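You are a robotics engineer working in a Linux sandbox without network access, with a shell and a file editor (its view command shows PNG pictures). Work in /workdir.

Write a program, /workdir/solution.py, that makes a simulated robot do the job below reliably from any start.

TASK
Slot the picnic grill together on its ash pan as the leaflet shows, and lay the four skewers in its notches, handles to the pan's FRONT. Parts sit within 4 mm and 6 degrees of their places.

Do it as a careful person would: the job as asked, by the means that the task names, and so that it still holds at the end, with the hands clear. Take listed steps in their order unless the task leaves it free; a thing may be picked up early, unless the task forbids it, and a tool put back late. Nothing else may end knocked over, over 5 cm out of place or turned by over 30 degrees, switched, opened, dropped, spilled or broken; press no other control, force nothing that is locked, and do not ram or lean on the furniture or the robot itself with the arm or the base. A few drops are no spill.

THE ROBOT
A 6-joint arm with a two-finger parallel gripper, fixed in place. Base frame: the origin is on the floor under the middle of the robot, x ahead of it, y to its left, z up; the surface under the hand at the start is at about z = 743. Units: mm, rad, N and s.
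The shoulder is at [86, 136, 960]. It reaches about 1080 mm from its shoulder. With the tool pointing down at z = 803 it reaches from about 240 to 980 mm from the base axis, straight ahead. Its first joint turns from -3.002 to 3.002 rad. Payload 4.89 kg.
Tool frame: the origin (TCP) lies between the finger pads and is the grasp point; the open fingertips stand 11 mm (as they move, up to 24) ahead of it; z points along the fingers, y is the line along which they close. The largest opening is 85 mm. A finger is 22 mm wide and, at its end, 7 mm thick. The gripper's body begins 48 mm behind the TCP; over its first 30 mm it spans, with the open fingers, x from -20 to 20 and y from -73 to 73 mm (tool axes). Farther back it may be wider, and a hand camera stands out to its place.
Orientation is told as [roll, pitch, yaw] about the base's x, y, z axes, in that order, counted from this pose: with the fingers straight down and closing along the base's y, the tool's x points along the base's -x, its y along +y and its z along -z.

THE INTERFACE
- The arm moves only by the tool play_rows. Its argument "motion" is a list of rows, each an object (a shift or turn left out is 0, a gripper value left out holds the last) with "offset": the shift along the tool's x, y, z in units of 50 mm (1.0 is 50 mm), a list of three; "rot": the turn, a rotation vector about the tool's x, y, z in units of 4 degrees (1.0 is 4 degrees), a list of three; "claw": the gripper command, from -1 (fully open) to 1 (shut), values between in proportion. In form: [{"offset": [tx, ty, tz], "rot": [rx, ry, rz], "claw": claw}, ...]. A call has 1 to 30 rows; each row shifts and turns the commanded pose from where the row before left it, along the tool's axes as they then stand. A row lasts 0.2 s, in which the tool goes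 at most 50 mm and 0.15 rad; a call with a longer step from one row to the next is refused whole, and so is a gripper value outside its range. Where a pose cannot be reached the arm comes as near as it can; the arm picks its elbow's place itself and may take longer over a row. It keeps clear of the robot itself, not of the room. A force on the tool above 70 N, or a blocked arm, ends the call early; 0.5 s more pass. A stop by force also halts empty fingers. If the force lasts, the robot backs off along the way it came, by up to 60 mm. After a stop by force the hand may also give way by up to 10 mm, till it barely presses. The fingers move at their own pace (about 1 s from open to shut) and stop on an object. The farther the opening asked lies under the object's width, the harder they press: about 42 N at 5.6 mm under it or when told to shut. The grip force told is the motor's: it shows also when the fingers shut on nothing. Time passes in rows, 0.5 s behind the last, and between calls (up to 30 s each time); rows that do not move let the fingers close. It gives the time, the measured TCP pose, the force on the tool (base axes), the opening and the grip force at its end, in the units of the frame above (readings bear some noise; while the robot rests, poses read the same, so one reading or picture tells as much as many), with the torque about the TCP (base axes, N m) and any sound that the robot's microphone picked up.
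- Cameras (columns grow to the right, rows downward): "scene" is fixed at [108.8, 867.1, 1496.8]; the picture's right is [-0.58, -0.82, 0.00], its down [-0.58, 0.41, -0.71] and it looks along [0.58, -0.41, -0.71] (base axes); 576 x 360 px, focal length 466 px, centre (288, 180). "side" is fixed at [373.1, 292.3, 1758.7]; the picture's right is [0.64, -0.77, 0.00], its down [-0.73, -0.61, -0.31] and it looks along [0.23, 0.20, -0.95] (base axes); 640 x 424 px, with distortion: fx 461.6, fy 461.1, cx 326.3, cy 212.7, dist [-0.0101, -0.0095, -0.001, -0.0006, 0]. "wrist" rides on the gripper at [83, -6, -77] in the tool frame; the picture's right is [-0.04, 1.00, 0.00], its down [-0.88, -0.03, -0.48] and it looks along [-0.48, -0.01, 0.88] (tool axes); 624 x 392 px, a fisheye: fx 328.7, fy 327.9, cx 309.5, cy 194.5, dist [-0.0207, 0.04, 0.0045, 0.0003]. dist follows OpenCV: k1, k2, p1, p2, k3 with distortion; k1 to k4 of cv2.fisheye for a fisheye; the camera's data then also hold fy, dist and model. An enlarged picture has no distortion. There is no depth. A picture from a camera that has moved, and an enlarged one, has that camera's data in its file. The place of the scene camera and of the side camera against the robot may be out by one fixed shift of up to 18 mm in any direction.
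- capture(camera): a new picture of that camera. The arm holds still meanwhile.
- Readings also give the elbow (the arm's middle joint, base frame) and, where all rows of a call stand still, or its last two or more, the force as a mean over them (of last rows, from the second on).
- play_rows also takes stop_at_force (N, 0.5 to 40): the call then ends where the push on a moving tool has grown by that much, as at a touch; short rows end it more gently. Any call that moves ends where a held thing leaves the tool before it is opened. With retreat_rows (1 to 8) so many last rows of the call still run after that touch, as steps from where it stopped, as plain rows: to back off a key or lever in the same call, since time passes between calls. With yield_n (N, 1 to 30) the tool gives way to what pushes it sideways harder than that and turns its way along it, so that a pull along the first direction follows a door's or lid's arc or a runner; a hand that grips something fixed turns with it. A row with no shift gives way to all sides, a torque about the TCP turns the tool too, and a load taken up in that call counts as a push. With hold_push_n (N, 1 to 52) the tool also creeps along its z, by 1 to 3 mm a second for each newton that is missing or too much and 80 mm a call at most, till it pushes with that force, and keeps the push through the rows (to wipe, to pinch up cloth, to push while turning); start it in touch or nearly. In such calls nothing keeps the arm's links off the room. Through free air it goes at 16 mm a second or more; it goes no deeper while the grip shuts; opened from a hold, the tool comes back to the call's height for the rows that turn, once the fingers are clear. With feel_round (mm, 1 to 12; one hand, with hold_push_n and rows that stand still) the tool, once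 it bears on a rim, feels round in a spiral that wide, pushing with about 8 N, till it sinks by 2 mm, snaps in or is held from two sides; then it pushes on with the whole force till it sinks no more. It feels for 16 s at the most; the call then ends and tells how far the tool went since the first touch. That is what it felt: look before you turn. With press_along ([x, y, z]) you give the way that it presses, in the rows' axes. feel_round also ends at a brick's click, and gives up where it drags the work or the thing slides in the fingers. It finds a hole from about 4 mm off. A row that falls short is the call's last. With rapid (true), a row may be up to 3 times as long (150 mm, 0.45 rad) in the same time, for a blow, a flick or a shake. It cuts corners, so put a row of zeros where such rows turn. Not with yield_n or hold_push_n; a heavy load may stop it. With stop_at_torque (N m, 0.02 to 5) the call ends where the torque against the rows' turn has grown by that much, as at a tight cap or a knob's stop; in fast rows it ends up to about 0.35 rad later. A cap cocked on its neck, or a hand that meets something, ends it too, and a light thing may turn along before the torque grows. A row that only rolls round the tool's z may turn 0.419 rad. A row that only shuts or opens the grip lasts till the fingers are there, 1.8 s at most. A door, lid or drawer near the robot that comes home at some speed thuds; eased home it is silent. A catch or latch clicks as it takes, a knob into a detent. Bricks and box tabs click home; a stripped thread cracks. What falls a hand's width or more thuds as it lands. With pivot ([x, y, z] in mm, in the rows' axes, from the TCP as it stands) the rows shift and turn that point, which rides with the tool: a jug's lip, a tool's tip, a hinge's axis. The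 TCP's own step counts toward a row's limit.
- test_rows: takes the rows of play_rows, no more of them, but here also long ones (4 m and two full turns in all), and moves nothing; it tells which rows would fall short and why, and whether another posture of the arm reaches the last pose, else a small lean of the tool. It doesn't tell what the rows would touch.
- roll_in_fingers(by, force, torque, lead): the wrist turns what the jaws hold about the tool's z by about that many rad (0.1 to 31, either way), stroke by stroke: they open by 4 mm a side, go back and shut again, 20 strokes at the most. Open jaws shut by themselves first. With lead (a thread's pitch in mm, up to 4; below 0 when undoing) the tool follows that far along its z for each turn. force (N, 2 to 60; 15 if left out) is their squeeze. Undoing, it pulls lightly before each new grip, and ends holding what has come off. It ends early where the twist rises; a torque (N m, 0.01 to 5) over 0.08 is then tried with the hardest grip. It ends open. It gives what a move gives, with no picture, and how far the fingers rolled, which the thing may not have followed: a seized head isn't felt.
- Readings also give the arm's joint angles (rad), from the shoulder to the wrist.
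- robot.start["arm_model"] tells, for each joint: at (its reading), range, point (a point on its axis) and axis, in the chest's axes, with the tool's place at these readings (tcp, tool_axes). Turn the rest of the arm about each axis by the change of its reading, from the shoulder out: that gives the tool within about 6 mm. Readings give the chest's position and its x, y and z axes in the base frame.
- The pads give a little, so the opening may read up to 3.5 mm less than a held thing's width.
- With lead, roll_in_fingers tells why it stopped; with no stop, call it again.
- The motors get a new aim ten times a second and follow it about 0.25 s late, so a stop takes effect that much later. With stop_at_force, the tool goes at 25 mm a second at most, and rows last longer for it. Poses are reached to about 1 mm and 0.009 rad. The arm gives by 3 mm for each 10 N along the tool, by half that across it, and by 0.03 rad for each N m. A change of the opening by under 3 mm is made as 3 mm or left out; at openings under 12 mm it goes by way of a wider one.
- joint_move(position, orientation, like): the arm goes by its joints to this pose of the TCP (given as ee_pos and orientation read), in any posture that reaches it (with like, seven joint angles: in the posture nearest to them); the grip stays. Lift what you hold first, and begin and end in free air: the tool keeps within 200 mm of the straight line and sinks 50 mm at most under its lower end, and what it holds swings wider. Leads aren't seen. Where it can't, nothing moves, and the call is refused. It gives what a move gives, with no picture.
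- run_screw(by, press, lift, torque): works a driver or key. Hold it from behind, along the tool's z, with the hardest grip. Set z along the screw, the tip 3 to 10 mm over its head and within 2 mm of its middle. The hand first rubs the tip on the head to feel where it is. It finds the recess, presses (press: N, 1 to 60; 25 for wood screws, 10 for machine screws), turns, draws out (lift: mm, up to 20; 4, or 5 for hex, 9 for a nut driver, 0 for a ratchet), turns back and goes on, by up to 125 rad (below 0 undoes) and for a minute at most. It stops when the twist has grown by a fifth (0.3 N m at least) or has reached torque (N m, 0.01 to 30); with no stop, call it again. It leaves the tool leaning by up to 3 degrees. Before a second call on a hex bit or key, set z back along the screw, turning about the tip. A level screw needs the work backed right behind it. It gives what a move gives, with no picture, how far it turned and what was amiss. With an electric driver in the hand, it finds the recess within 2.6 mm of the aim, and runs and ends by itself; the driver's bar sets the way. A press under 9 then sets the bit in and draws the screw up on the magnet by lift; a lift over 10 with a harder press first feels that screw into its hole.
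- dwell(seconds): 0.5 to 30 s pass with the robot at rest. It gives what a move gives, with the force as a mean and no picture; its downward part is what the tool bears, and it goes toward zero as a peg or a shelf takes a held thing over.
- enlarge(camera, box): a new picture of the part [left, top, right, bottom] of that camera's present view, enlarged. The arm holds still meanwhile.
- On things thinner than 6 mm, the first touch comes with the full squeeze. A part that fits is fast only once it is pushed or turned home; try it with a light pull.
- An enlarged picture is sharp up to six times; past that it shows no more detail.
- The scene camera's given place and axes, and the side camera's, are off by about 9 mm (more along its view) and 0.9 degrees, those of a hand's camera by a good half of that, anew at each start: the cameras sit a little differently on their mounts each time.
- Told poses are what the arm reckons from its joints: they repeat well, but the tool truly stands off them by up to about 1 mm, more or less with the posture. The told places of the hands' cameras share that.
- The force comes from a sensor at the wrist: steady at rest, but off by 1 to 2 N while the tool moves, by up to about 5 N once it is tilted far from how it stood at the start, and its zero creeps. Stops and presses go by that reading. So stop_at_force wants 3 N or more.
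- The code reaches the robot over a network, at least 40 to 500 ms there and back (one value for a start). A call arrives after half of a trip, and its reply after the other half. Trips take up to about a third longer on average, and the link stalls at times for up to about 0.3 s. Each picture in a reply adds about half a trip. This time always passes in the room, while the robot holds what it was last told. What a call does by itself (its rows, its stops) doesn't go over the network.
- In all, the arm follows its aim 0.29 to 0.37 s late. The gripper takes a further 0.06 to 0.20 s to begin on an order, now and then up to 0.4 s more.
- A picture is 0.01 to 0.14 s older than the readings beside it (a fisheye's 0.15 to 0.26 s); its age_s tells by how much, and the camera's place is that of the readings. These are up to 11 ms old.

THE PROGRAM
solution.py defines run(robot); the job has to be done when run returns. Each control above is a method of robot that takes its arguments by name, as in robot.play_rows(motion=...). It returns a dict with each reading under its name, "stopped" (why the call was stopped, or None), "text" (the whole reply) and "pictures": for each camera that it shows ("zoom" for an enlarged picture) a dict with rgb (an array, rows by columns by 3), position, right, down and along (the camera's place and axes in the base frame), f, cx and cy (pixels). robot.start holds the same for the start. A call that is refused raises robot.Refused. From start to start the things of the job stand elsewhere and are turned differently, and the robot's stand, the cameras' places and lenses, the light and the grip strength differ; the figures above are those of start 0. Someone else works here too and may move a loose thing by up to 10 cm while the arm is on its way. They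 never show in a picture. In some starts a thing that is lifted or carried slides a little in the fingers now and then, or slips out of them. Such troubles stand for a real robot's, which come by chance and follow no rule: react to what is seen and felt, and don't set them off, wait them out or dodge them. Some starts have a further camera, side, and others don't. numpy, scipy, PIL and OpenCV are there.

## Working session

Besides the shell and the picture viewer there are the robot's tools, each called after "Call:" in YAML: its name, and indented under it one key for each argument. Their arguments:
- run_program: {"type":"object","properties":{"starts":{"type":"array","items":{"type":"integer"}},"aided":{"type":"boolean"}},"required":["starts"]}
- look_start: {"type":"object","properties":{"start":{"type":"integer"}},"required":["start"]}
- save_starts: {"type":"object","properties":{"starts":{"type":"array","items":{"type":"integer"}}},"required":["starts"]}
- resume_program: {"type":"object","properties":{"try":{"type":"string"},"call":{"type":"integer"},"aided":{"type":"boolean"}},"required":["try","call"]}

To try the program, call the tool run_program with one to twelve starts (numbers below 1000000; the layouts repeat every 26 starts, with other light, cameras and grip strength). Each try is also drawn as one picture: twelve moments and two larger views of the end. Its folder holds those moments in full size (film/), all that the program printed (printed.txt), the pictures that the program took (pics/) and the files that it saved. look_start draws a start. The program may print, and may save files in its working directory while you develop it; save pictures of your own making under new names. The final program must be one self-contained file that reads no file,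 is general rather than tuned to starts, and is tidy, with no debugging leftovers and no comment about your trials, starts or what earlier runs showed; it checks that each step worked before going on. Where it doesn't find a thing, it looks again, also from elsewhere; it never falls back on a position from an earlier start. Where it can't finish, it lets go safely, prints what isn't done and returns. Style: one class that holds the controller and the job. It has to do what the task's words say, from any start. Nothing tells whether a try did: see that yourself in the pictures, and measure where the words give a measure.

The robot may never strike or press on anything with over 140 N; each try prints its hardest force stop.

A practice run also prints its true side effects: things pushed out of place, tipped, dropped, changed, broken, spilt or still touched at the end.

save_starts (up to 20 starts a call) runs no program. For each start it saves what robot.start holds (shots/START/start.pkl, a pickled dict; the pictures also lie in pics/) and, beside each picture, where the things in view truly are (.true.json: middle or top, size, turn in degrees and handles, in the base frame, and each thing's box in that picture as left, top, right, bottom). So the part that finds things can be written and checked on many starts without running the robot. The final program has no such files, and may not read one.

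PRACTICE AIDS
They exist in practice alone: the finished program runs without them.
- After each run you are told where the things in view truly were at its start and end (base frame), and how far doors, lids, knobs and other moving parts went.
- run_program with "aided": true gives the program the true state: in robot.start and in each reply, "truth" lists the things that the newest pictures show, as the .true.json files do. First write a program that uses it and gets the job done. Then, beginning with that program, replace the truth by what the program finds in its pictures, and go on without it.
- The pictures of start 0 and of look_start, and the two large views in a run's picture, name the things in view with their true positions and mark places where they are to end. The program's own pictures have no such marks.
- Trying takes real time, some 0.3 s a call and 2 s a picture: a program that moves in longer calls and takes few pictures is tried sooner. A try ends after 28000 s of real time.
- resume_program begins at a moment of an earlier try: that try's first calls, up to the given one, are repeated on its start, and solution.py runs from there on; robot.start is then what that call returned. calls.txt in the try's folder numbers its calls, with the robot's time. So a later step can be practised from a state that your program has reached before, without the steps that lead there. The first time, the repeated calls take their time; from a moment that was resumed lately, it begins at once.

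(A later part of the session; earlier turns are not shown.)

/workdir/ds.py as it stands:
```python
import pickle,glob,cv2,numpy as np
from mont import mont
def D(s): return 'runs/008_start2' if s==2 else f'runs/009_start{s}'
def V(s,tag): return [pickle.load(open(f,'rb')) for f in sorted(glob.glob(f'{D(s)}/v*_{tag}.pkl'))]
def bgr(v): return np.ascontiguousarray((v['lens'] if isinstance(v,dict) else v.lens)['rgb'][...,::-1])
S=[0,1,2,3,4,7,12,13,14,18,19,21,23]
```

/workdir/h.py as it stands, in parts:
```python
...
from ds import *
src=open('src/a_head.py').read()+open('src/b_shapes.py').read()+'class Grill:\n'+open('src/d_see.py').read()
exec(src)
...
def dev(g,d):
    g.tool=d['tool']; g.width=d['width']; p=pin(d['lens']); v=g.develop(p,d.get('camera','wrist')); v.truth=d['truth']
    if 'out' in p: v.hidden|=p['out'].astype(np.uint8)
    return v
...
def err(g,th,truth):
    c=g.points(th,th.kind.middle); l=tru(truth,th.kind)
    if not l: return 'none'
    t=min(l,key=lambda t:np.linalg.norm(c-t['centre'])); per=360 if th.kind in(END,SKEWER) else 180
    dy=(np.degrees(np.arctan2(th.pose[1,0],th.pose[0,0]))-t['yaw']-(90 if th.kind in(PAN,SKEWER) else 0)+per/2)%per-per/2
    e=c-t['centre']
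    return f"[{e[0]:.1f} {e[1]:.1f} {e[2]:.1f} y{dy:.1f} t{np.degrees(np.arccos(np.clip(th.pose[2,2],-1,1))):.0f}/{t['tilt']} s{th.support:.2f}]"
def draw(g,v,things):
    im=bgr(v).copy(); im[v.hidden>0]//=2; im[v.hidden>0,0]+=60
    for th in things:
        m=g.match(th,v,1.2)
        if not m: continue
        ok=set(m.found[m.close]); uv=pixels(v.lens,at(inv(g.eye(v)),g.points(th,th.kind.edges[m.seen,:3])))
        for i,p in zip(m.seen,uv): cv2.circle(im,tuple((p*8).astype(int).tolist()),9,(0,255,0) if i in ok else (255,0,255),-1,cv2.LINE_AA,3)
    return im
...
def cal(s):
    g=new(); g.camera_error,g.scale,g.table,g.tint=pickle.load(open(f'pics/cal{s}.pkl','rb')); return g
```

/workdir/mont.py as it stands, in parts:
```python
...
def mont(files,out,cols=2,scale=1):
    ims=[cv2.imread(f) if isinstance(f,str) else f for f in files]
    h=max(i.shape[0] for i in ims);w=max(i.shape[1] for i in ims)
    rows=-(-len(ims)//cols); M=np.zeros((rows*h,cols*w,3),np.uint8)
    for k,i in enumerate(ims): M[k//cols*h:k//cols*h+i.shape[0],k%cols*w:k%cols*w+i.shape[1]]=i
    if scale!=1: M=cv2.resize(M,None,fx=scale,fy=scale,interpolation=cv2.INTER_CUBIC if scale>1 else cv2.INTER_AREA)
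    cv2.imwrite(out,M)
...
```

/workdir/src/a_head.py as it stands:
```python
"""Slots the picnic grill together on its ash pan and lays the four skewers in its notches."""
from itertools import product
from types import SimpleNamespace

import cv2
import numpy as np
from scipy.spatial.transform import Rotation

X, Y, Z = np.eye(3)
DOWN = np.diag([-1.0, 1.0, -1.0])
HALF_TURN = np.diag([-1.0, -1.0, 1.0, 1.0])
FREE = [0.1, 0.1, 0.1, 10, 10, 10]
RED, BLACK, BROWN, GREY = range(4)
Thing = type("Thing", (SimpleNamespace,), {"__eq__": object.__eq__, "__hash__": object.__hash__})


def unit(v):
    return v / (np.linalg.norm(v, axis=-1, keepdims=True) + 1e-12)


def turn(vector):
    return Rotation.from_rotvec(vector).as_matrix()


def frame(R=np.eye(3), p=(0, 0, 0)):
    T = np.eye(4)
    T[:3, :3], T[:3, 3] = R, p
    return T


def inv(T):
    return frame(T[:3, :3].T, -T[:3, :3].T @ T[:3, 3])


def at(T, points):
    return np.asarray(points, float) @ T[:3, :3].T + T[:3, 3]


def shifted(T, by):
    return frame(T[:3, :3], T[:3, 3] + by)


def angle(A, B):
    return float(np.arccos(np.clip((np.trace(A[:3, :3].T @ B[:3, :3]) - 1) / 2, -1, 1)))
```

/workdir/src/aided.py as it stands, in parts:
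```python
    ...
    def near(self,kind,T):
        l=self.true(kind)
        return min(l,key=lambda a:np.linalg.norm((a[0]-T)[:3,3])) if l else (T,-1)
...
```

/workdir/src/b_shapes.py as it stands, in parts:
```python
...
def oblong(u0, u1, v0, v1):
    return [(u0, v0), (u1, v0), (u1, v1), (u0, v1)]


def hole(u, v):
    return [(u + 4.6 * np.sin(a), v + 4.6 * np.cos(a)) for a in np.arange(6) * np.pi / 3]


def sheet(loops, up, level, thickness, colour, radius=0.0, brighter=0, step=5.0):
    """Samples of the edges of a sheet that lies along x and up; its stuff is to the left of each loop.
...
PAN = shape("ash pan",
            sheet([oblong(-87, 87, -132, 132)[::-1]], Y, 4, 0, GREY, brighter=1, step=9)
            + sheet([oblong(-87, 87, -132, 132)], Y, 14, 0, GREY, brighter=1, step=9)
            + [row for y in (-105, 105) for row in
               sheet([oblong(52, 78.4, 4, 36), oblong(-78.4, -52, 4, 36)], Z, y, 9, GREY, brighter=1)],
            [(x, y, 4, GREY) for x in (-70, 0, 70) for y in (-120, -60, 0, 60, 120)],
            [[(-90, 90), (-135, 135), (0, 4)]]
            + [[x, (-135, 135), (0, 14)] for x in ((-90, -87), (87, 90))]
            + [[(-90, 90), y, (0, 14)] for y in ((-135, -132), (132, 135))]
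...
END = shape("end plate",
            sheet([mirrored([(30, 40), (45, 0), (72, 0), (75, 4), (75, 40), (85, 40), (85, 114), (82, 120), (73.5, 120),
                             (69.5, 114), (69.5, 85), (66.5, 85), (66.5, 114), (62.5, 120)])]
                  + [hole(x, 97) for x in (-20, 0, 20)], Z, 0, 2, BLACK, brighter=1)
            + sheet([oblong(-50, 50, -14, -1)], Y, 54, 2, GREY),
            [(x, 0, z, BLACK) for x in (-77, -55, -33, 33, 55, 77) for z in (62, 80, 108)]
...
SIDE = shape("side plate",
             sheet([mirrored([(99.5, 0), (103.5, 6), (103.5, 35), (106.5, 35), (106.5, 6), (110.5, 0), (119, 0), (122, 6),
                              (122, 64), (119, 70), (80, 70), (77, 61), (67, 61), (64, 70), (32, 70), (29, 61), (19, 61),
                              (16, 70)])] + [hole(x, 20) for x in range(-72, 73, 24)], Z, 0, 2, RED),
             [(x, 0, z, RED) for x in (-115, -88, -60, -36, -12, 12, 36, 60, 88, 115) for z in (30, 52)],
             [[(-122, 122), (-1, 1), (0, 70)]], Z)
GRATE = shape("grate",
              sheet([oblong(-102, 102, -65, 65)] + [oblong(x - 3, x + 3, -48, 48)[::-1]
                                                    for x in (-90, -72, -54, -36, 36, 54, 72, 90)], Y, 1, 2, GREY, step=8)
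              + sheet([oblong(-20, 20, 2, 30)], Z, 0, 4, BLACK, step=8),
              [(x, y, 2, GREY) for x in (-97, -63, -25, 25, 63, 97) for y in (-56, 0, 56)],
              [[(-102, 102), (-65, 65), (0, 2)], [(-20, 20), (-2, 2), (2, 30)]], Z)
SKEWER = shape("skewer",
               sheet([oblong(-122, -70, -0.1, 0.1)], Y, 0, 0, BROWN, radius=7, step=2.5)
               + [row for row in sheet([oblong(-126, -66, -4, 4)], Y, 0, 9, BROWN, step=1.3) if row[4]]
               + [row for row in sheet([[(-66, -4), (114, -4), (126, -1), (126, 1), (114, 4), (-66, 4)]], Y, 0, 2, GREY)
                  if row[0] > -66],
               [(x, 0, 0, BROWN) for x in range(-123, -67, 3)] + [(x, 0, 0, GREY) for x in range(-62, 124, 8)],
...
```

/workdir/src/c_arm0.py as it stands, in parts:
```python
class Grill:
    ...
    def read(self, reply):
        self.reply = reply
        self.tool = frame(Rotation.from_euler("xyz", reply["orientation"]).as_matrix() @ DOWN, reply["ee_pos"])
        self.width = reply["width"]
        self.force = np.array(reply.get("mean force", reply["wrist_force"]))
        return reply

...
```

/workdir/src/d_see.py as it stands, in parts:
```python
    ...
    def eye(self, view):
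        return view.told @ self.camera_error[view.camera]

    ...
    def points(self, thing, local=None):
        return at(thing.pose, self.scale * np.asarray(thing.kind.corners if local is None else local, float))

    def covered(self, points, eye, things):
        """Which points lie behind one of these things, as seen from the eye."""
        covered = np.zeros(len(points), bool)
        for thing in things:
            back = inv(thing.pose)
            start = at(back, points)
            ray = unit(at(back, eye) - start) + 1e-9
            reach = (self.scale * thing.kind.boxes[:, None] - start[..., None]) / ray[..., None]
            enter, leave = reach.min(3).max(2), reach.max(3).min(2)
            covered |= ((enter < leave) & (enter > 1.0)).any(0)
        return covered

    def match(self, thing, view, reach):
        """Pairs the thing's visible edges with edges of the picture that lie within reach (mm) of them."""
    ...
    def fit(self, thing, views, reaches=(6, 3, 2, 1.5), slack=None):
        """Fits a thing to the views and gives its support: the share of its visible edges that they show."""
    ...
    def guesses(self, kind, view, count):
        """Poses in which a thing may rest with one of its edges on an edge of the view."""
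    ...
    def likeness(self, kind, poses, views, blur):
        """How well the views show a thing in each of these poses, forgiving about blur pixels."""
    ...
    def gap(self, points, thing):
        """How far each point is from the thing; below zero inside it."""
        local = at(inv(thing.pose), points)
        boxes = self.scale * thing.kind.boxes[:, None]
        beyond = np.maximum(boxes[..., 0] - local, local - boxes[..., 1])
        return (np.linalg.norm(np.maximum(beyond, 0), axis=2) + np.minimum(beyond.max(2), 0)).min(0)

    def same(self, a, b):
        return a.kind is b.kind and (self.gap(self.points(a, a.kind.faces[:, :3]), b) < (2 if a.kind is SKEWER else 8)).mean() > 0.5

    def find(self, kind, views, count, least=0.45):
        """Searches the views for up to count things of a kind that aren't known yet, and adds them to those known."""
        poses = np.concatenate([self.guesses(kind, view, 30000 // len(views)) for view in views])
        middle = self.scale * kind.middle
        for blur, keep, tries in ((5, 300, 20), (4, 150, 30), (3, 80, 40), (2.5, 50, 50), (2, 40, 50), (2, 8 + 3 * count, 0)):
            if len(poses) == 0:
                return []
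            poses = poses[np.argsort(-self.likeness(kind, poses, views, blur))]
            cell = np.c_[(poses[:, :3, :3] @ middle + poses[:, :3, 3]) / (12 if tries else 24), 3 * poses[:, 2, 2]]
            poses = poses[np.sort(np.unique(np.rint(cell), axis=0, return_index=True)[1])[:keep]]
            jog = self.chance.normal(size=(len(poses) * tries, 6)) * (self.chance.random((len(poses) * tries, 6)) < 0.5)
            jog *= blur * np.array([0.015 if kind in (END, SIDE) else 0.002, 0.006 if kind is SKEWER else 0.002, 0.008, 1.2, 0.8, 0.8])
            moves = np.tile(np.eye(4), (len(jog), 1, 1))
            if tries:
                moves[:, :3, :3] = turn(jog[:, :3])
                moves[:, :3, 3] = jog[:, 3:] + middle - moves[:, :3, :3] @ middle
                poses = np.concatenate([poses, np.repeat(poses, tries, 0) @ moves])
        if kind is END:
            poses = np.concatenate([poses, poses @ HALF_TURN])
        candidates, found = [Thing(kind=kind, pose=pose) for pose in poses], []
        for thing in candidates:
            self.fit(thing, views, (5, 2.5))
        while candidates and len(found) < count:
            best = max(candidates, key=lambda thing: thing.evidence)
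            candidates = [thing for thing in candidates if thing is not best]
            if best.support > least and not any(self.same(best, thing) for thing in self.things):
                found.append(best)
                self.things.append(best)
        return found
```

View /workdir/pics/a.png

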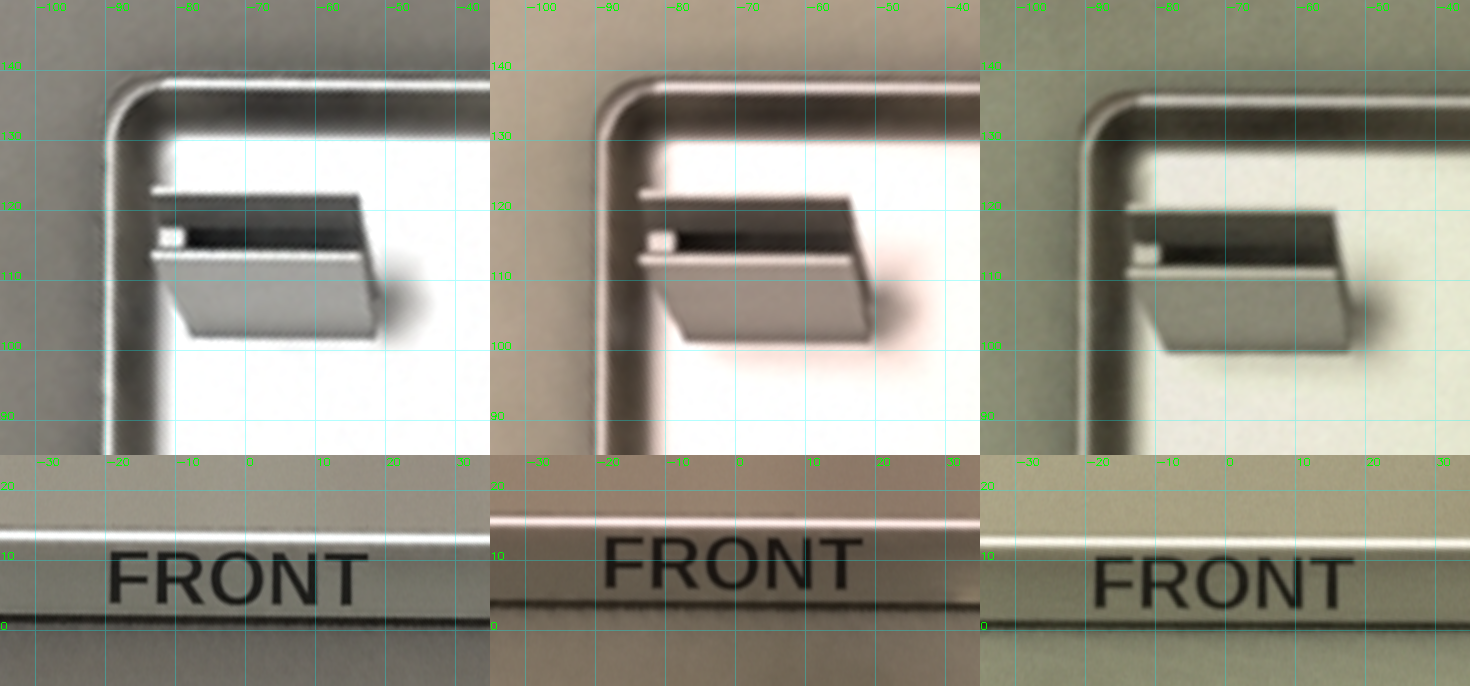

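```bash
cd /workdir; python - <<'E'
b=open('src/b_shapes.py').read()
b=b.replace('''            sheet([oblong(-87, 87, -132, 132)[::-1]], Y, 4, 0, GREY, brighter=1, step=9)
            + sheet([oblong(-87, 87, -132, 132)], Y, 14, 0, GREY, brighter=1, step=9)
''','''            sheet([oblong(-87.7, 87.7, -132.7, 132.7), oblong(-89.3, 89.3, -134.3, 134.3)[::-1]], Y, 12, 0, GREY, brighter=1, step=9)
            + sheet([oblong(-84.3, 84.3, -129.3, 129.3)[::-1]], Y, 4, 0, GREY, brighter=1, step=20)
''').replace("(0, 14)]","(0, 12)]")
b=b.replace("return [(u + 4.6 * np.sin(a), v + 4.6 * np.cos(a)) for a in np.arange(6) * np.pi / 3]","return oblong(u - 4, u + 4, v - 4, v + 4)[::-1]")
b=b.replace("sheet([oblong(-50, 50, -14, -1)], Y, 54, 2, GREY)","sheet([oblong(-50, 50, -14, -1.2)], Y, 55, 0, GREY)")
open('src/b_shapes.py','w').write(b)
a=open('src/d_see.py').read()
a=a.replace("(enter > 1.0)).any(0)","(enter > 0.15)).any(0)")
i=a.index('    def find(self')
a=a[:i]+'''    def candidates(self, kind, views, near):
        """The poses that suit the views best, by a random search from coarse to fine."""
        poses = np.concatenate([self.guesses(kind, view, 30000 // len(views)) for view in views])
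        middle = self.scale * kind.middle
        spread = {PAN: [0, 0, 0.008, 1, 1, 0], GRATE: [0.002, 0.002, 0.008, 1, 1, 1],
                  SKEWER: [0, 0.006, 0.008, 1.2, 0.8, 0.8]}.get(kind, [0.015, 0.002, 0.008, 1.2, 0.8, 0.8])
        for blur, keep, tries in ((5, 300, 20), (4, 150, 30), (3, 80, 40), (2.5, 50, 50), (2, 40, 50), (2, 12, 0)):
            centres = poses[:, :3, :3] @ middle + poses[:, :3, 3]
            likely = near(centres) & (centres[:, 2] > self.table - 3)
            for thing in self.known(kind):
                likely &= self.gap(centres, thing) > 5
            if not likely.any():
                return []
            order = np.nonzero(likely)[0][np.argsort(-self.likeness(kind, poses[likely], views, blur))]
            cells = np.rint(np.c_[centres[order] / (12 if tries else 20), 3 * poses[order, 2, 2]])
            poses = poses[order[np.sort(np.unique(cells, axis=0, return_index=True)[1])[:keep]]]
            if tries:
                size = (len(poses) * tries, 6)
                jog = blur * self.chance.normal(size=size) * (self.chance.random(size) < 0.5) * spread
                moves = np.tile(np.eye(4), (len(jog), 1, 1))
                moves[:, :3, :3] = turn(jog[:, :3])
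                moves[:, :3, 3] = jog[:, 3:] + middle - moves[:, :3, :3] @ middle
                poses = np.concatenate([poses, np.repeat(poses, tries, 0) @ moves])
        return [*poses, *poses @ HALF_TURN] if kind is END else list(poses)

    def known(self, kind):
        return [thing for thing in self.things if thing.kind is kind]

    def on_bench(self, points):
        """Which points lie ahead of the robot and, once the pan is known, in one row with it."""
        rows = [abs(points[:, 0] - pan.pose[0, 3]) < 170 + 0.35 * abs(points[:, 1] - pan.pose[1, 3]) for pan in self.known(PAN)]
        return np.all([points[:, 0] > 300, np.hypot(points[:, 0], points[:, 1]) < 1160, *rows], axis=0)

    def find(self, kind, views, count=1, least=0.4):
        """Searches the views for up to count things of a kind that aren't known yet, and adds them to those known."""
        found, blanks = [], 0
        while len(found) < count and blanks < 2:
            things = [Thing(kind=kind, pose=pose) for pose in self.candidates(kind, views, self.on_bench)]
            things = [thing for thing in things if self.fit(thing, views, (5, 3, 2)) > least
                      and not any(self.same(thing, other) for other in self.known(kind))]
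            if things:
                found.append(max(things, key=lambda thing: thing.evidence))
                self.things.append(found[-1])
            else:
                blanks += 1
        return found
'''
a=a.replace("return a.kind is b.kind and (self.gap","return (self.gap")
a=a.replace("def candidates(self, kind, views, near)","def candidates(self, kind, views)").replace("near(centres)","self.on_bench(centres)").replace("views, self.on_bench)]","views)]")
open('src/d_see.py','w').write(a)
E
cat > t5.py <<'E'
from h import *
import sys
from collections import defaultdict
ims=[]; RES=defaultdict(list)
for s in (S if len(sys.argv)<2 else map(int,sys.argv[1:])):
    g=cal(s); t0=time.time(); print(s,end='')
    for tag,ks in (('pan',[(PAN,1)]),('rack',[(END,2),(SIDE,2)]),('cal',[(GRATE,1),(SKEWER,4)])):
        vs=[dev(g,d) for d in V(s,tag)+(V(s,'pan') if tag=='cal' else [])]; T=sum([v.truth for v in vs],[])
        for k,n in ks:
            f=g.find(k,vs,n,.2)
        for t in g.things:
            if t.kind in dict(ks):
                g.fit(t,vs,(3,2,1.5))
                if t.kind in(PAN,SKEWER) or t.support<.5: print('',t.kind.name[:2]+err(g,t,T),end='')
                for v in vs:
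                    m=g.match(t,v,3)
                    if m and t.support>.5:
                        c=at(inv(g.eye(v))@t.pose,g.scale*m.local); r=-(m.planes*c).sum(1); nn=m.planes@g.eye(v)[:3,:3].T@t.pose[:3,:3]; k=(nn*t.kind.edges[m.found,6:9]).sum(1)
                        for i,a,b in zip(m.found,r,k):
                            e=t.kind.edges[i]; e=np.where([1,0,0]*5,abs(e),e) if t.kind is not SKEWER else e
                            if b>.5: RES[t.kind.name[:3],tuple((e[:3]*(abs(e[3:6])<.99)).round(1).tolist())].append(a/b)
        ims+=[draw(g,v,g.things) for v in vs[:2]]
    print('',round(time.time()-t0))
for k,r in RES.items():
    if len(r)>10 and abs(np.median(r))>.45: print(*k,round(np.median(r),1),len(r),end='; ')
mont(ims[:6],'pics/a.png',3)
E
python t5.py
```

```text
0 as[-0.2 -0.1 -0.6 y-0.6 t0/0 s0.69] sk[-0.6 0.3 1.7 y0.3 t0/0 s0.71] sk[-2.9 -0.4 0.9 y0.3 t0/0 s0.75] sk[0.1 0.6 0.5 y0.3 t0/0 s0.69] sk[-2.5 -1.1 5.5 y-2.3 t10/0 s0.44] 15
1 as[-0.1 0.8 -0.5 y-0.4 t0/0 s0.78] sk[0.5 -0.1 -0.6 y-0.1 t0/0 s0.86] sk[0.4 0.0 -0.7 y-0.3 t0/0 s0.84] sk[0.1 -0.4 -1.0 y-0.5 t0/0 s0.73] sk[0.2 -0.0 -1.4 y-0.5 t0/0 s0.81] 13
2 as[0.3 -0.4 -0.6 y0.4 t0/0 s0.80] sk[-0.2 -1.0 -0.4 y-0.2 t0/0 s0.82] sk[-0.5 -0.7 -0.5 y-0.2 t0/0 s0.78] sk[2.2 8.6 -6.3 y-1.1 t0/0 s0.59] sk[-196.8 20.8 -1.2 y179.6 t1/0 s0.72] 14
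3 as[-1.4 0.1 -0.5 y-0.7 t0/0 s0.77] sk[-1.2 0.0 0.0 y0.3 t0/0 s0.86] sk[-0.0 0.7 0.2 y0.2 t0/0 s0.73] sk[13.7 -153.8 -16.5 y-179.9 t1/0 s0.36] sk[-160.3 -79.1 0.4 y-176.2 t0/0 s0.74] 14
4 as[0.2 -0.8 -0.2 y-0.3 t0/0 s0.76] sk[0.5 -0.1 0.2 y-0.0 t0/0 s0.83] sk[2.8 -0.1 1.0 y0.4 t0/0 s0.86] sk[-2.5 -7.9 -0.7 y-0.8 t2/0 s0.51] sk[2.0 1.4 -2.9 y-2.1 t5/0 s0.49] 14
7 as[-0.4 -0.1 0.1 y-0.1 t0/0 s0.79] si[2.1 -7.4 -0.4 y0.7 t15/0 s0.32] sk[-0.6 0.8 2.2 y-0.2 t1/0 s0.77] sk[-0.9 0.7 1.2 y-0.2 t0/0 s0.72] sk[-1.5 0.0 8.4 y-0.8 t5/0 s0.45] sk[-0.5 0.6 -5.3 y-0.3 t4/0 s0.44] 13
12 as[0.4 0.4 0.5 y0.8 t0/0 s0.73] sk[0.5 -0.4 2.4 y-0.2 t1/0 s0.78] sk[-0.6 -0.5 1.8 y0.3 t0/0 s0.78] sk[-0.6 -2.4 16.9 y-1.2 t8/0 s0.44] sk[-0.6 0.5 1.1 y-0.1 t0/0 s0.72] 13
13 as[-0.7 0.0 -0.5 y-0.1 t0/0 s0.77] sk[-0.7 -1.2 -0.0 y0.3 t0/0 s0.86] sk[-1.1 -0.3 0.2 y0.5 t0/0 s0.81] sk[-1.2 -1.1 0.8 y0.1 t0/0 s0.75] sk[-0.7 0.9 -2.0 y1.5 t1/0 s0.63] 13
14 as[0.3 0.2 -1.1 y1.1 t0/0 s0.81] sk[-0.7 0.3 0.2 y1.0 t0/0 s0.84] sk[-1.7 0.8 0.4 y0.4 t0/0 s0.81] sk[-17.1 -0.3 1.5 y0.9 t1/0 s0.70] sk[132.9 28.9 -18.3 y-1.1 t1/0 s0.21] 15
18 as[0.9 0.2 -0.2 y-0.2 t0/0 s0.69] sk[0.3 0.1 1.4 y-0.2 t0/0 s0.80] sk[-0.3 0.7 2.5 y0.3 t1/0 s0.79] sk[0.0 0.5 1.4 y-0.1 t0/0 s0.80] sk[0.7 -0.1 0.9 y-0.5 t1/1 s0.70] 12
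19 as[-0.9 -1.2 -0.8 y-0.3 t0/0 s0.74] sk[-1.3 0.5 -0.3 y0.4 t0/0 s0.80] sk[-3.9 0.2 0.5 y0.3 t0/0 s0.74] sk[-179.2 -51.4 -0.2 y179.2 t0/0 s0.75] sk[-178.3 -52.9 4.9 y-180.0 t3/0 s0.78] 12
21 as[-0.2 0.0 -0.4 y0.3 t0/0 s0.76] sk[-0.2 -0.6 -0.5 y-0.2 t0/0 s0.81] sk[-0.6 -0.2 -0.8 y0.4 t0/0 s0.79] sk[0.1 0.3 -0.8 y0.2 t0/0 s0.74] sk[-173.7 -25.5 -1.4 y-178.2 t1/0 s0.68] 12
23 as[-0.1 1.3 -1.0 y-0.4 t0/0 s0.81] sk[1.5 0.8 -0.0 y-0.3 t0/0 s0.89] sk[-1.1 0.9 0.0 y0.0 t0/0 s0.83] sk[-184.9 -11.0 0.0 y179.6 t0/0 s0.82] sk[1.2 -0.1 -0.0 y0.7 t1/0 s0.70] 14
end (69.5, 0.0, 0.0) -0.6 270; end (66.5, 0.0, 0.0) -0.5 258; end (0.0, 0.0, 101.0) -1.6 72; end (0.0, 0.0, 93.0) 1.4 71; end (32.8, 0.0, 32.5) -0.6 19; end (34.7, 0.0, 27.5) -0.8 28; end (36.6, 0.0, 22.5) -0.8 29; end (38.4, 0.0, 17.5) -0.9 28; end (40.3, 0.0, 12.5) -1.0 28; end (42.2, 0.0, 7.5) -0.9 25; end (44.1, 0.0, 2.5) -0.9 20; end (0.0, 0.0, 40.0) -1.0 87; sid (65.5, 0.0, 65.5) 0.6 56; sid (78.5, 0.0, 65.5) 0.5 69; sid (103.5, 0.0, 0.0) -0.5 347; sid (30.5, 0.0, 65.5) 0.5 82; sid (17.5, 0.0, 65.5) 0.5 79; ske (-70.0, 0.0, 0.0) -2.2 51; ske (-66.0, -0.0, 0.0) -0.5 490; ske (-122.0, 0.0, 0.0) -1.7 61; gra (0.0, 0.0, 30.0) -4.6 16; 
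```

```bash
cd /workdir && ls && cat src/a_head.py && cat src/b_shapes.py
```

```text
base.py
ds.py
h.py
m1.py
m2.py
m3.py
mkexp.py
mont.py
pics
rect.py
runs
shots
solution.py
src
start0
t1.py
t2.py
t3.py
t4.py
t5.py
t6.py
tr.py
"""Slots the picnic grill together on its ash pan and lays the four skewers in its notches."""
from itertools import product
from types import SimpleNamespace

import cv2
import numpy as np
from scipy.spatial.transform import Rotation

X, Y, Z = np.eye(3)
DOWN = np.diag([-1.0, 1.0, -1.0])
HALF_TURN = np.diag([-1.0, -1.0, 1.0, 1.0])
FREE = [0.1, 0.1, 0.1, 10, 10, 10]
RED, BLACK, BROWN, GREY = range(4)
Thing = type("Thing", (SimpleNamespace,), {"__eq__": object.__eq__, "__hash__": object.__hash__})


def unit(v):
    return v / (np.linalg.norm(v, axis=-1, keepdims=True) + 1e-12)


def turn(vector):
    return Rotation.from_rotvec(vector).as_matrix()


def frame(R=np.eye(3), p=(0, 0, 0)):
    T = np.eye(4)
    T[:3, :3], T[:3, 3] = R, p
    return T


def inv(T):
    return frame(T[:3, :3].T, -T[:3, :3].T @ T[:3, 3])


def at(T, points):
    return np.asarray(points, float) @ T[:3, :3].T + T[:3, 3]


def shifted(T, by):
    return frame(T[:3, :3], T[:3, 3] + by)


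def angle(A, B):
    return float(np.arccos(np.clip((np.trace(A[:3, :3].T @ B[:3, :3]) - 1) / 2, -1, 1)))

def corners(box):
    return np.array(list(product(*box)), float)


def mirrored(half):
    return half + [(-u, v) for u, v in half[::-1]]


def oblong(u0, u1, v0, v1):
    return [(u0, v0), (u1, v0), (u1, v1), (u0, v1)]


def hole(u, v):
    return oblong(u - 4, u + 4, v - 4, v + 4)[::-1]


def sheet(loops, up, level, thickness, colour, radius=0.0, brighter=0, step=5.0):
    """Samples of the edges of a sheet that lies along x and up; its stuff is to the left of each loop.

    A row holds: point, tangent, outward direction, half the thickness as a vector, the edge's
    radius, its colour, and whether the picture has to get brighter outward.
    """
    through, rows = Y + Z - up, []
    for loop in loops:
        points = [u * X + v * up + level * through for u, v in loop]
        for a, b in zip(points, points[1:] + points[:1]):
            along, n = unit(b - a), max(1, int(np.linalg.norm(b - a) / step))
            outward = (along @ up) * X - (along @ X) * up
            rows += [[*(a + (i + 0.5) / n * (b - a)), *along, *outward, *through * thickness / 2, radius, colour, brighter]
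                     for i in range(n)]
    return rows


def shape(name, edges, faces, boxes, twin=None):
    """A kind of thing: its edges, spots of known colour, the boxes that it fills and the turn that leaves it the same."""
    edges, boxes = np.array(edges), np.array(boxes, float)
    bounds = np.stack([boxes[:, :, 0].min(0), boxes[:, :, 1].max(0)], 1)
    return Thing(name=name, edges=edges, faces=np.array(faces, float), boxes=boxes, corners=corners(bounds),
                 middle=bounds.mean(1), twins=[np.eye(4)] + ([] if twin is None else [frame(turn(twin * np.pi))]))


# The kit as the leaflet draws it, in mm. Its true size is measured as one common scale.
PAN = shape("ash pan",
            sheet([oblong(-87.7, 87.7, -132.7, 132.7), oblong(-89.3, 89.3, -134.3, 134.3)[::-1]], Y, 12, 0, GREY, brighter=1, step=9)
            + sheet([oblong(-84.3, 84.3, -129.3, 129.3)[::-1]], Y, 4, 0, GREY, brighter=1, step=20)
            + [row for y in (-105, 105) for row in
               sheet([oblong(52, 78.4, 4, 36), oblong(-78.4, -52, 4, 36)], Z, y, 9, GREY, brighter=1)],
            [(x, y, 4, GREY) for x in (-70, 0, 70) for y in (-120, -60, 0, 60, 120)],
            [[(-90, 90), (-135, 135), (0, 4)]]
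            + [[x, (-135, 135), (0, 12)] for x in ((-90, -87), (87, 90))]
            + [[(-90, 90), y, (0, 12)] for y in ((-135, -132), (132, 135))]
            + [[x, (y - 4.5, y + 4.5), (0, 36)] for x in ((-78.4, -52), (52, 78.4)) for y in (-105, 105)], Z)
END = shape("end plate",
            sheet([mirrored([(30, 40), (45, 0), (72, 0), (75, 4), (75, 40), (85, 40), (85, 114), (82, 120), (73.5, 120),
                             (69.5, 114), (69.5, 85), (66.5, 85), (66.5, 114), (62.5, 120)])]
                  + [hole(x, 97) for x in (-20, 0, 20)], Z, 0, 2, BLACK, brighter=1)
            + sheet([oblong(-50, 50, -14, -1.2)], Y, 55, 0, GREY),
            [(x, 0, z, BLACK) for x in (-77, -55, -33, 33, 55, 77) for z in (62, 80, 108)]
            + [(x, 0, 33, BLACK) for x in (-65, -45, 45, 65)],
            [[(-85, 85), (-1, 1), (40, 120)], [(-75, -38), (-1, 1), (0, 40)], [(38, 75), (-1, 1), (0, 40)],
             [(-50, 50), (-14, -1), (53, 55)]])
SIDE = shape("side plate",
             sheet([mirrored([(99.5, 0), (103.5, 6), (103.5, 35), (106.5, 35), (106.5, 6), (110.5, 0), (119, 0), (122, 6),
                              (122, 64), (119, 70), (80, 70), (77, 61), (67, 61), (64, 70), (32, 70), (29, 61), (19, 61),
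                              (16, 70)])] + [hole(x, 20) for x in range(-72, 73, 24)], Z, 0, 2, RED),
             [(x, 0, z, RED) for x in (-115, -88, -60, -36, -12, 12, 36, 60, 88, 115) for z in (30, 52)],
             [[(-122, 122), (-1, 1), (0, 70)]], Z)
GRATE = shape("grate",
              sheet([oblong(-102, 102, -65, 65)] + [oblong(x - 3, x + 3, -48, 48)[::-1]
                                                    for x in (-90, -72, -54, -36, 36, 54, 72, 90)], Y, 1, 2, GREY, step=8)
              + sheet([oblong(-20, 20, 2, 30)], Z, 0, 4, BLACK, step=8),
              [(x, y, 2, GREY) for x in (-97, -63, -25, 25, 63, 97) for y in (-56, 0, 56)],
              [[(-102, 102), (-65, 65), (0, 2)], [(-20, 20), (-2, 2), (2, 30)]], Z)
SKEWER = shape("skewer",
               sheet([oblong(-122, -70, -0.1, 0.1)], Y, 0, 0, BROWN, radius=7, step=2.5)
               + [row for row in sheet([oblong(-126, -66, -4, 4)], Y, 0, 9, BROWN, step=1.3) if row[4]]
               + [row for row in sheet([[(-66, -4), (114, -4), (126, -1), (126, 1), (114, 4), (-66, 4)]], Y, 0, 2, GREY)
                  if row[0] > -66],
               [(x, 0, 0, BROWN) for x in range(-123, -67, 3)] + [(x, 0, 0, GREY) for x in range(-62, 124, 8)],
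               [[(-126, -66), (-7, 7), (-7, 7)], [(-66, 126), (-4, 4), (-1, 1)]], X)


def camera_frame(picture):
    axes = np.stack([picture["right"], picture["down"], picture["along"]], 1)
    return frame(Rotation.from_matrix(axes).as_matrix(), picture["position"])


def pixels(picture, points):
    """Where points, given in the camera's axes, lie in its picture."""
    flat = points[:, :2] / np.maximum(points[:, 2:], 1.0)
    if picture.get("model") == "fisheye":
        r = np.linalg.norm(flat, axis=1, keepdims=True) + 1e-12
        flat = flat / r * np.arctan(r) * np.polyval([*picture["dist"][::-1], 1], np.arctan(r) ** 2)
    return flat * [picture["f"], picture.get("fy", picture["f"])] + [picture["cx"], picture["cy"]]


def fingertips(opening):
    """How far the fingertips stand ahead of the TCP."""
    return 24 - 13 * (max(opening, 0) / 85) ** 2.3


def gripper_boxes(opening):
    """The boxes that the gripper fills, in the tool frame."""
    y, tip = opening / 2, fingertips(opening)
    finger = [[(-11, 11), (y, y + 7), (tip - 38, tip)], [(-8, 8), (y + 7, y + 13), (tip - 38, tip - 6)],
              [(-15, 15), (y + 3, y + 36), (tip - 54, tip - 38)], [(-18, 18), (y / 2 + 4, y / 2 + 53), (-48, tip - 54)]]
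    finger += [[x, (-y[1], -y[0]), z] for x, y, z in finger]
    return finger + [[(-20, 20), (-66 - y / 6, 66 + y / 6), (-78, -48)], [(-40, 40), (-60, 60), (-100, -72)],
                     [(-42, 42), (-42, 42), (-290, -100)]]
```

```bash
cd /workdir && cat src/c_arm.py
```

```text
class Grill:
    """The controller of the arm and the job itself."""

    def __init__(self, robot):
        self.robot = robot
        self.read(robot.start)
        self.aim = self.tool.copy()
        self.lens = robot.start["pictures"]["wrist"]
        self.mount = inv(self.tool) @ camera_frame(self.lens)
        self.mount_error = np.eye(4)
        self.scale = 1.0
        self.table = 743.0
        model = robot.start["arm_model"]
        points = np.array(model["point"])
        self.shoulder = points[0] + robot.start["chest position"]
        self.hand_length = np.linalg.norm(np.array(model["tcp"]) - points[6]) + abs((points[6] - points[5]) @ model["axis"][6])
        self.wrist_length = abs((points[6] - points[5]) @ model["axis"][5])
        self.arm_offset = (points[6] - points[0]) @ model["axis"][1]
        self.arm_length = sum(np.linalg.norm(np.cross(points[b] - points[a], model["axis"][1])) for a, b in ((1, 3), (3, 4)))
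        self.roll_range = model["range"][6][1]

    # ------------------------------------------------------------------ the arm

    def read(self, reply):
        self.reply = reply
        self.tool = frame(Rotation.from_euler("xyz", reply["orientation"]).as_matrix() @ DOWN, reply["ee_pos"])
        self.width = reply["width"]
        self.force = np.array(reply.get("mean force", reply["wrist_force"]))
        return reply

    def wrist(self, p, z):
        """For a TCP and a finger direction: the reach left over, and the tool's x at zero roll."""
        w = p - self.hand_length * z - self.shoulder
        swing = np.arctan2(w[1], w[0]) - np.arcsin(min(1.0, self.arm_offset / np.hypot(w[0], w[1])))
        across = np.array([-np.sin(swing), np.cos(swing), 0.0])
        out = unit(np.array([-z[2] * across[1], z[2] * across[0], z[0] * across[1] - z[1] * across[0]]))
        stretch = np.linalg.norm(w - self.wrist_length * out - self.arm_offset * across)
        return min(self.arm_length - stretch, np.hypot(w[0], w[1]) - 260), -out

    def posture(self, T):
        """The reach left over at this tool pose, and the angle of the last joint."""
        spare, x = self.wrist(T[:3, 3], T[:3, 2])
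        return spare, np.arctan2(-x @ T[:3, 1], x @ T[:3, 0])

    def reachable(self, *poses, spare=6.0):
        return all(left > spare and abs(roll) < self.roll_range - 0.03 for left, roll in map(self.posture, poses))

    def play(self, poses, opening=None, **options):
        """Sends the tool through these poses. Tells whether it got through unstopped."""
        for first in range(0, len(poses), 30):
            part, rows, start = poses[first:first + 30], [], self.aim
            for before, pose in zip([start] + part, part):
                step = inv(before) @ pose
                rows.append({"offset": (step[:3, 3] / 50).tolist(),
                             "rot": (Rotation.from_matrix(step[:3, :3]).as_rotvec(degrees=True) / 4).tolist()})
            if opening is not None:
                rows[0]["claw"] = float(np.clip(1 - 2 * opening / 85, -1, 1))
            reply = self.read(self.robot.play_rows(motion=rows, **options))
            self.aim = part[-1]
            if reply["stopped"]:
                self.aim = self.tool.copy()
                if "row's line" in reply["stopped"]:
                    way = unit(part[-1][:3, 3] - start[:3, 3])
                    self.aim = shifted(part[-1], way * (way @ (self.tool - part[-1])[:3, 3]))
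                return False
            if "short" in reply["text"] or np.linalg.norm((self.aim - self.tool)[:3, 3]) > 15:
                print('SHORT', reply["text"], (self.aim - self.tool)[:3, 3])  #D
                self.aim = self.tool.copy()
                return False
        return True

    def line(self, goal, step=25.0, opening=None, rest=1, **options):
        """Moves straight to a nearby pose."""
        start = self.aim
        way = (goal - start)[:3, 3]
        twist = Rotation.from_matrix(start[:3, :3].T @ goal[:3, :3]).as_rotvec()
        n = int(max(np.linalg.norm(way) / step, np.linalg.norm(twist) / 0.1)) + 1
        poses = [frame(start[:3, :3] @ turn(twist * i / n), start[:3, 3] + way * i / n) for i in range(1, n + 1)]
        return self.play(poses + [poses[-1]] * rest, opening, **options)

    def travel(self, goal, height=0.0, opening=None):
        """Moves through free air, crossing at no less than this height, the way round that the last joint allows."""
        start = self.aim
        a, b = start[:3, 3], goal[:3, 3]
        rolls = self.posture(start)[1], self.posture(goal)[1]
        up, over = (np.array([p[0], p[1], max(p[2], height)]) for p in (a, b))
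        path = [start]
        for p, q, u, v in ((a, up, 0, 0), (up, over, 0, 1), (over, b, 1, 1)):
            n = int(max(np.linalg.norm(q - p) / 5, (v - u) * (abs(rolls[1] - rolls[0]) + angle(start, goal)) / 0.02)) + 1
            for t in np.arange(1, n + 1) / n:
                share, point = u + t * (v - u), p + t * (q - p)
                z = unit((1 - share) * start[:3, 2] + share * goal[:3, 2])
                for _ in range(4):
                    spare, x = self.wrist(point, z)
                    outward = (point - self.hand_length * z - self.shoulder) * [1, 1, 0]
                    if spare >= 5 or np.linalg.norm(outward) < 400:
                        break
                    point = point - unit(outward) * (5.1 - spare)
                x = turn(z * ((1 - share) * rolls[0] + share * rolls[1])) @ x
                path.append(frame(np.stack([x, np.cross(z, x), z], 1), point))
        path.append(goal)
        poses = [start]
        for pose, following in zip(path, path[1:]):
            if np.linalg.norm((following - poses[-1])[:3, 3]) > 45 or angle(following, poses[-1]) > 0.14:
                poses.append(pose)
        return self.play(poses[1:] + [goal] * 2, opening)

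    def fingers(self, opening):
        self.play([self.aim], opening)

    def weigh(self):
        self.read(self.robot.dwell(seconds=0.5))
        return -self.force[2]

    # ------------------------------------------------------------------ the camera

    def shoot(self, points=None):
        """A picture from the hand: the whole view, or enlarged round these points."""
        if points is None:
            reply = self.robot.capture(camera="wrist")
        else:
            height, width = self.lens["rgb"].shape[:2]
            uv = pixels(self.lens, at(inv(self.tool @ self.mount @ self.mount_error), points))
            low = np.clip(uv.min(0) - 15, 0, [width - 80, height - 80])
            high = np.clip(uv.max(0) + 15, low + 80, [width, height])
            reply = self.robot.enlarge(camera="wrist", box=[int(v) for v in (*low, *high)])
        picture = next(iter(reply["pictures"].values()))
        view = SimpleNamespace(lens=picture, told=camera_frame(picture), tool=self.tool, width=self.width, maps={})
        self.record(view, reply)  #D
        return view

    def stand(self, eye, target, floor):
        """A tool pose that puts the camera at the eye, or as near as may be, looking at the target."""
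        eye = np.array(eye, float)
        sight = unit(self.mount[:3, :3] @ [0, -0.1, 1])
        roll_now = self.posture(self.aim)[1]
        for _ in range(30):
            R = Rotation.align_vectors([unit(target - eye)], [sight])[0].as_matrix()
            options = []
            for spin in np.radians(np.arange(0, 360, 10)):
                axes = R @ turn(sight * spin)
                pose = frame(axes, eye - axes @ self.mount[:3, 3])
                lean = np.arccos(-axes[2, 2])
                if lean < 1.0 and self.reachable(pose, spare=15) and at(pose, HAND)[:, 2].min() > floor:
                    options.append((2 * lean ** 2 + 0.4 * abs(self.posture(pose)[1] - roll_now), pose))
            if options:
                return min(options, key=lambda option: option[0])[1]
            easy = self.shoulder + 520 * unit((target - self.shoulder) * [1, 1, 0]) + 200 * Z
            eye += 20 * unit(easy - eye)
        raise RuntimeError("no place to look from")

    def view_from(self, eye, points, floor=150.0, whole=False):
        """Takes the camera to the eye, the hand staying this far over the table, and pictures the points."""
        points = np.atleast_2d(points)
        pose = self.stand(eye, (points.min(0) + points.max(0)) / 2, self.table + floor)
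        self.travel(pose, self.table + floor + 45, opening=None if self.held else 85)
        return self.shoot(None if whole else points)
```

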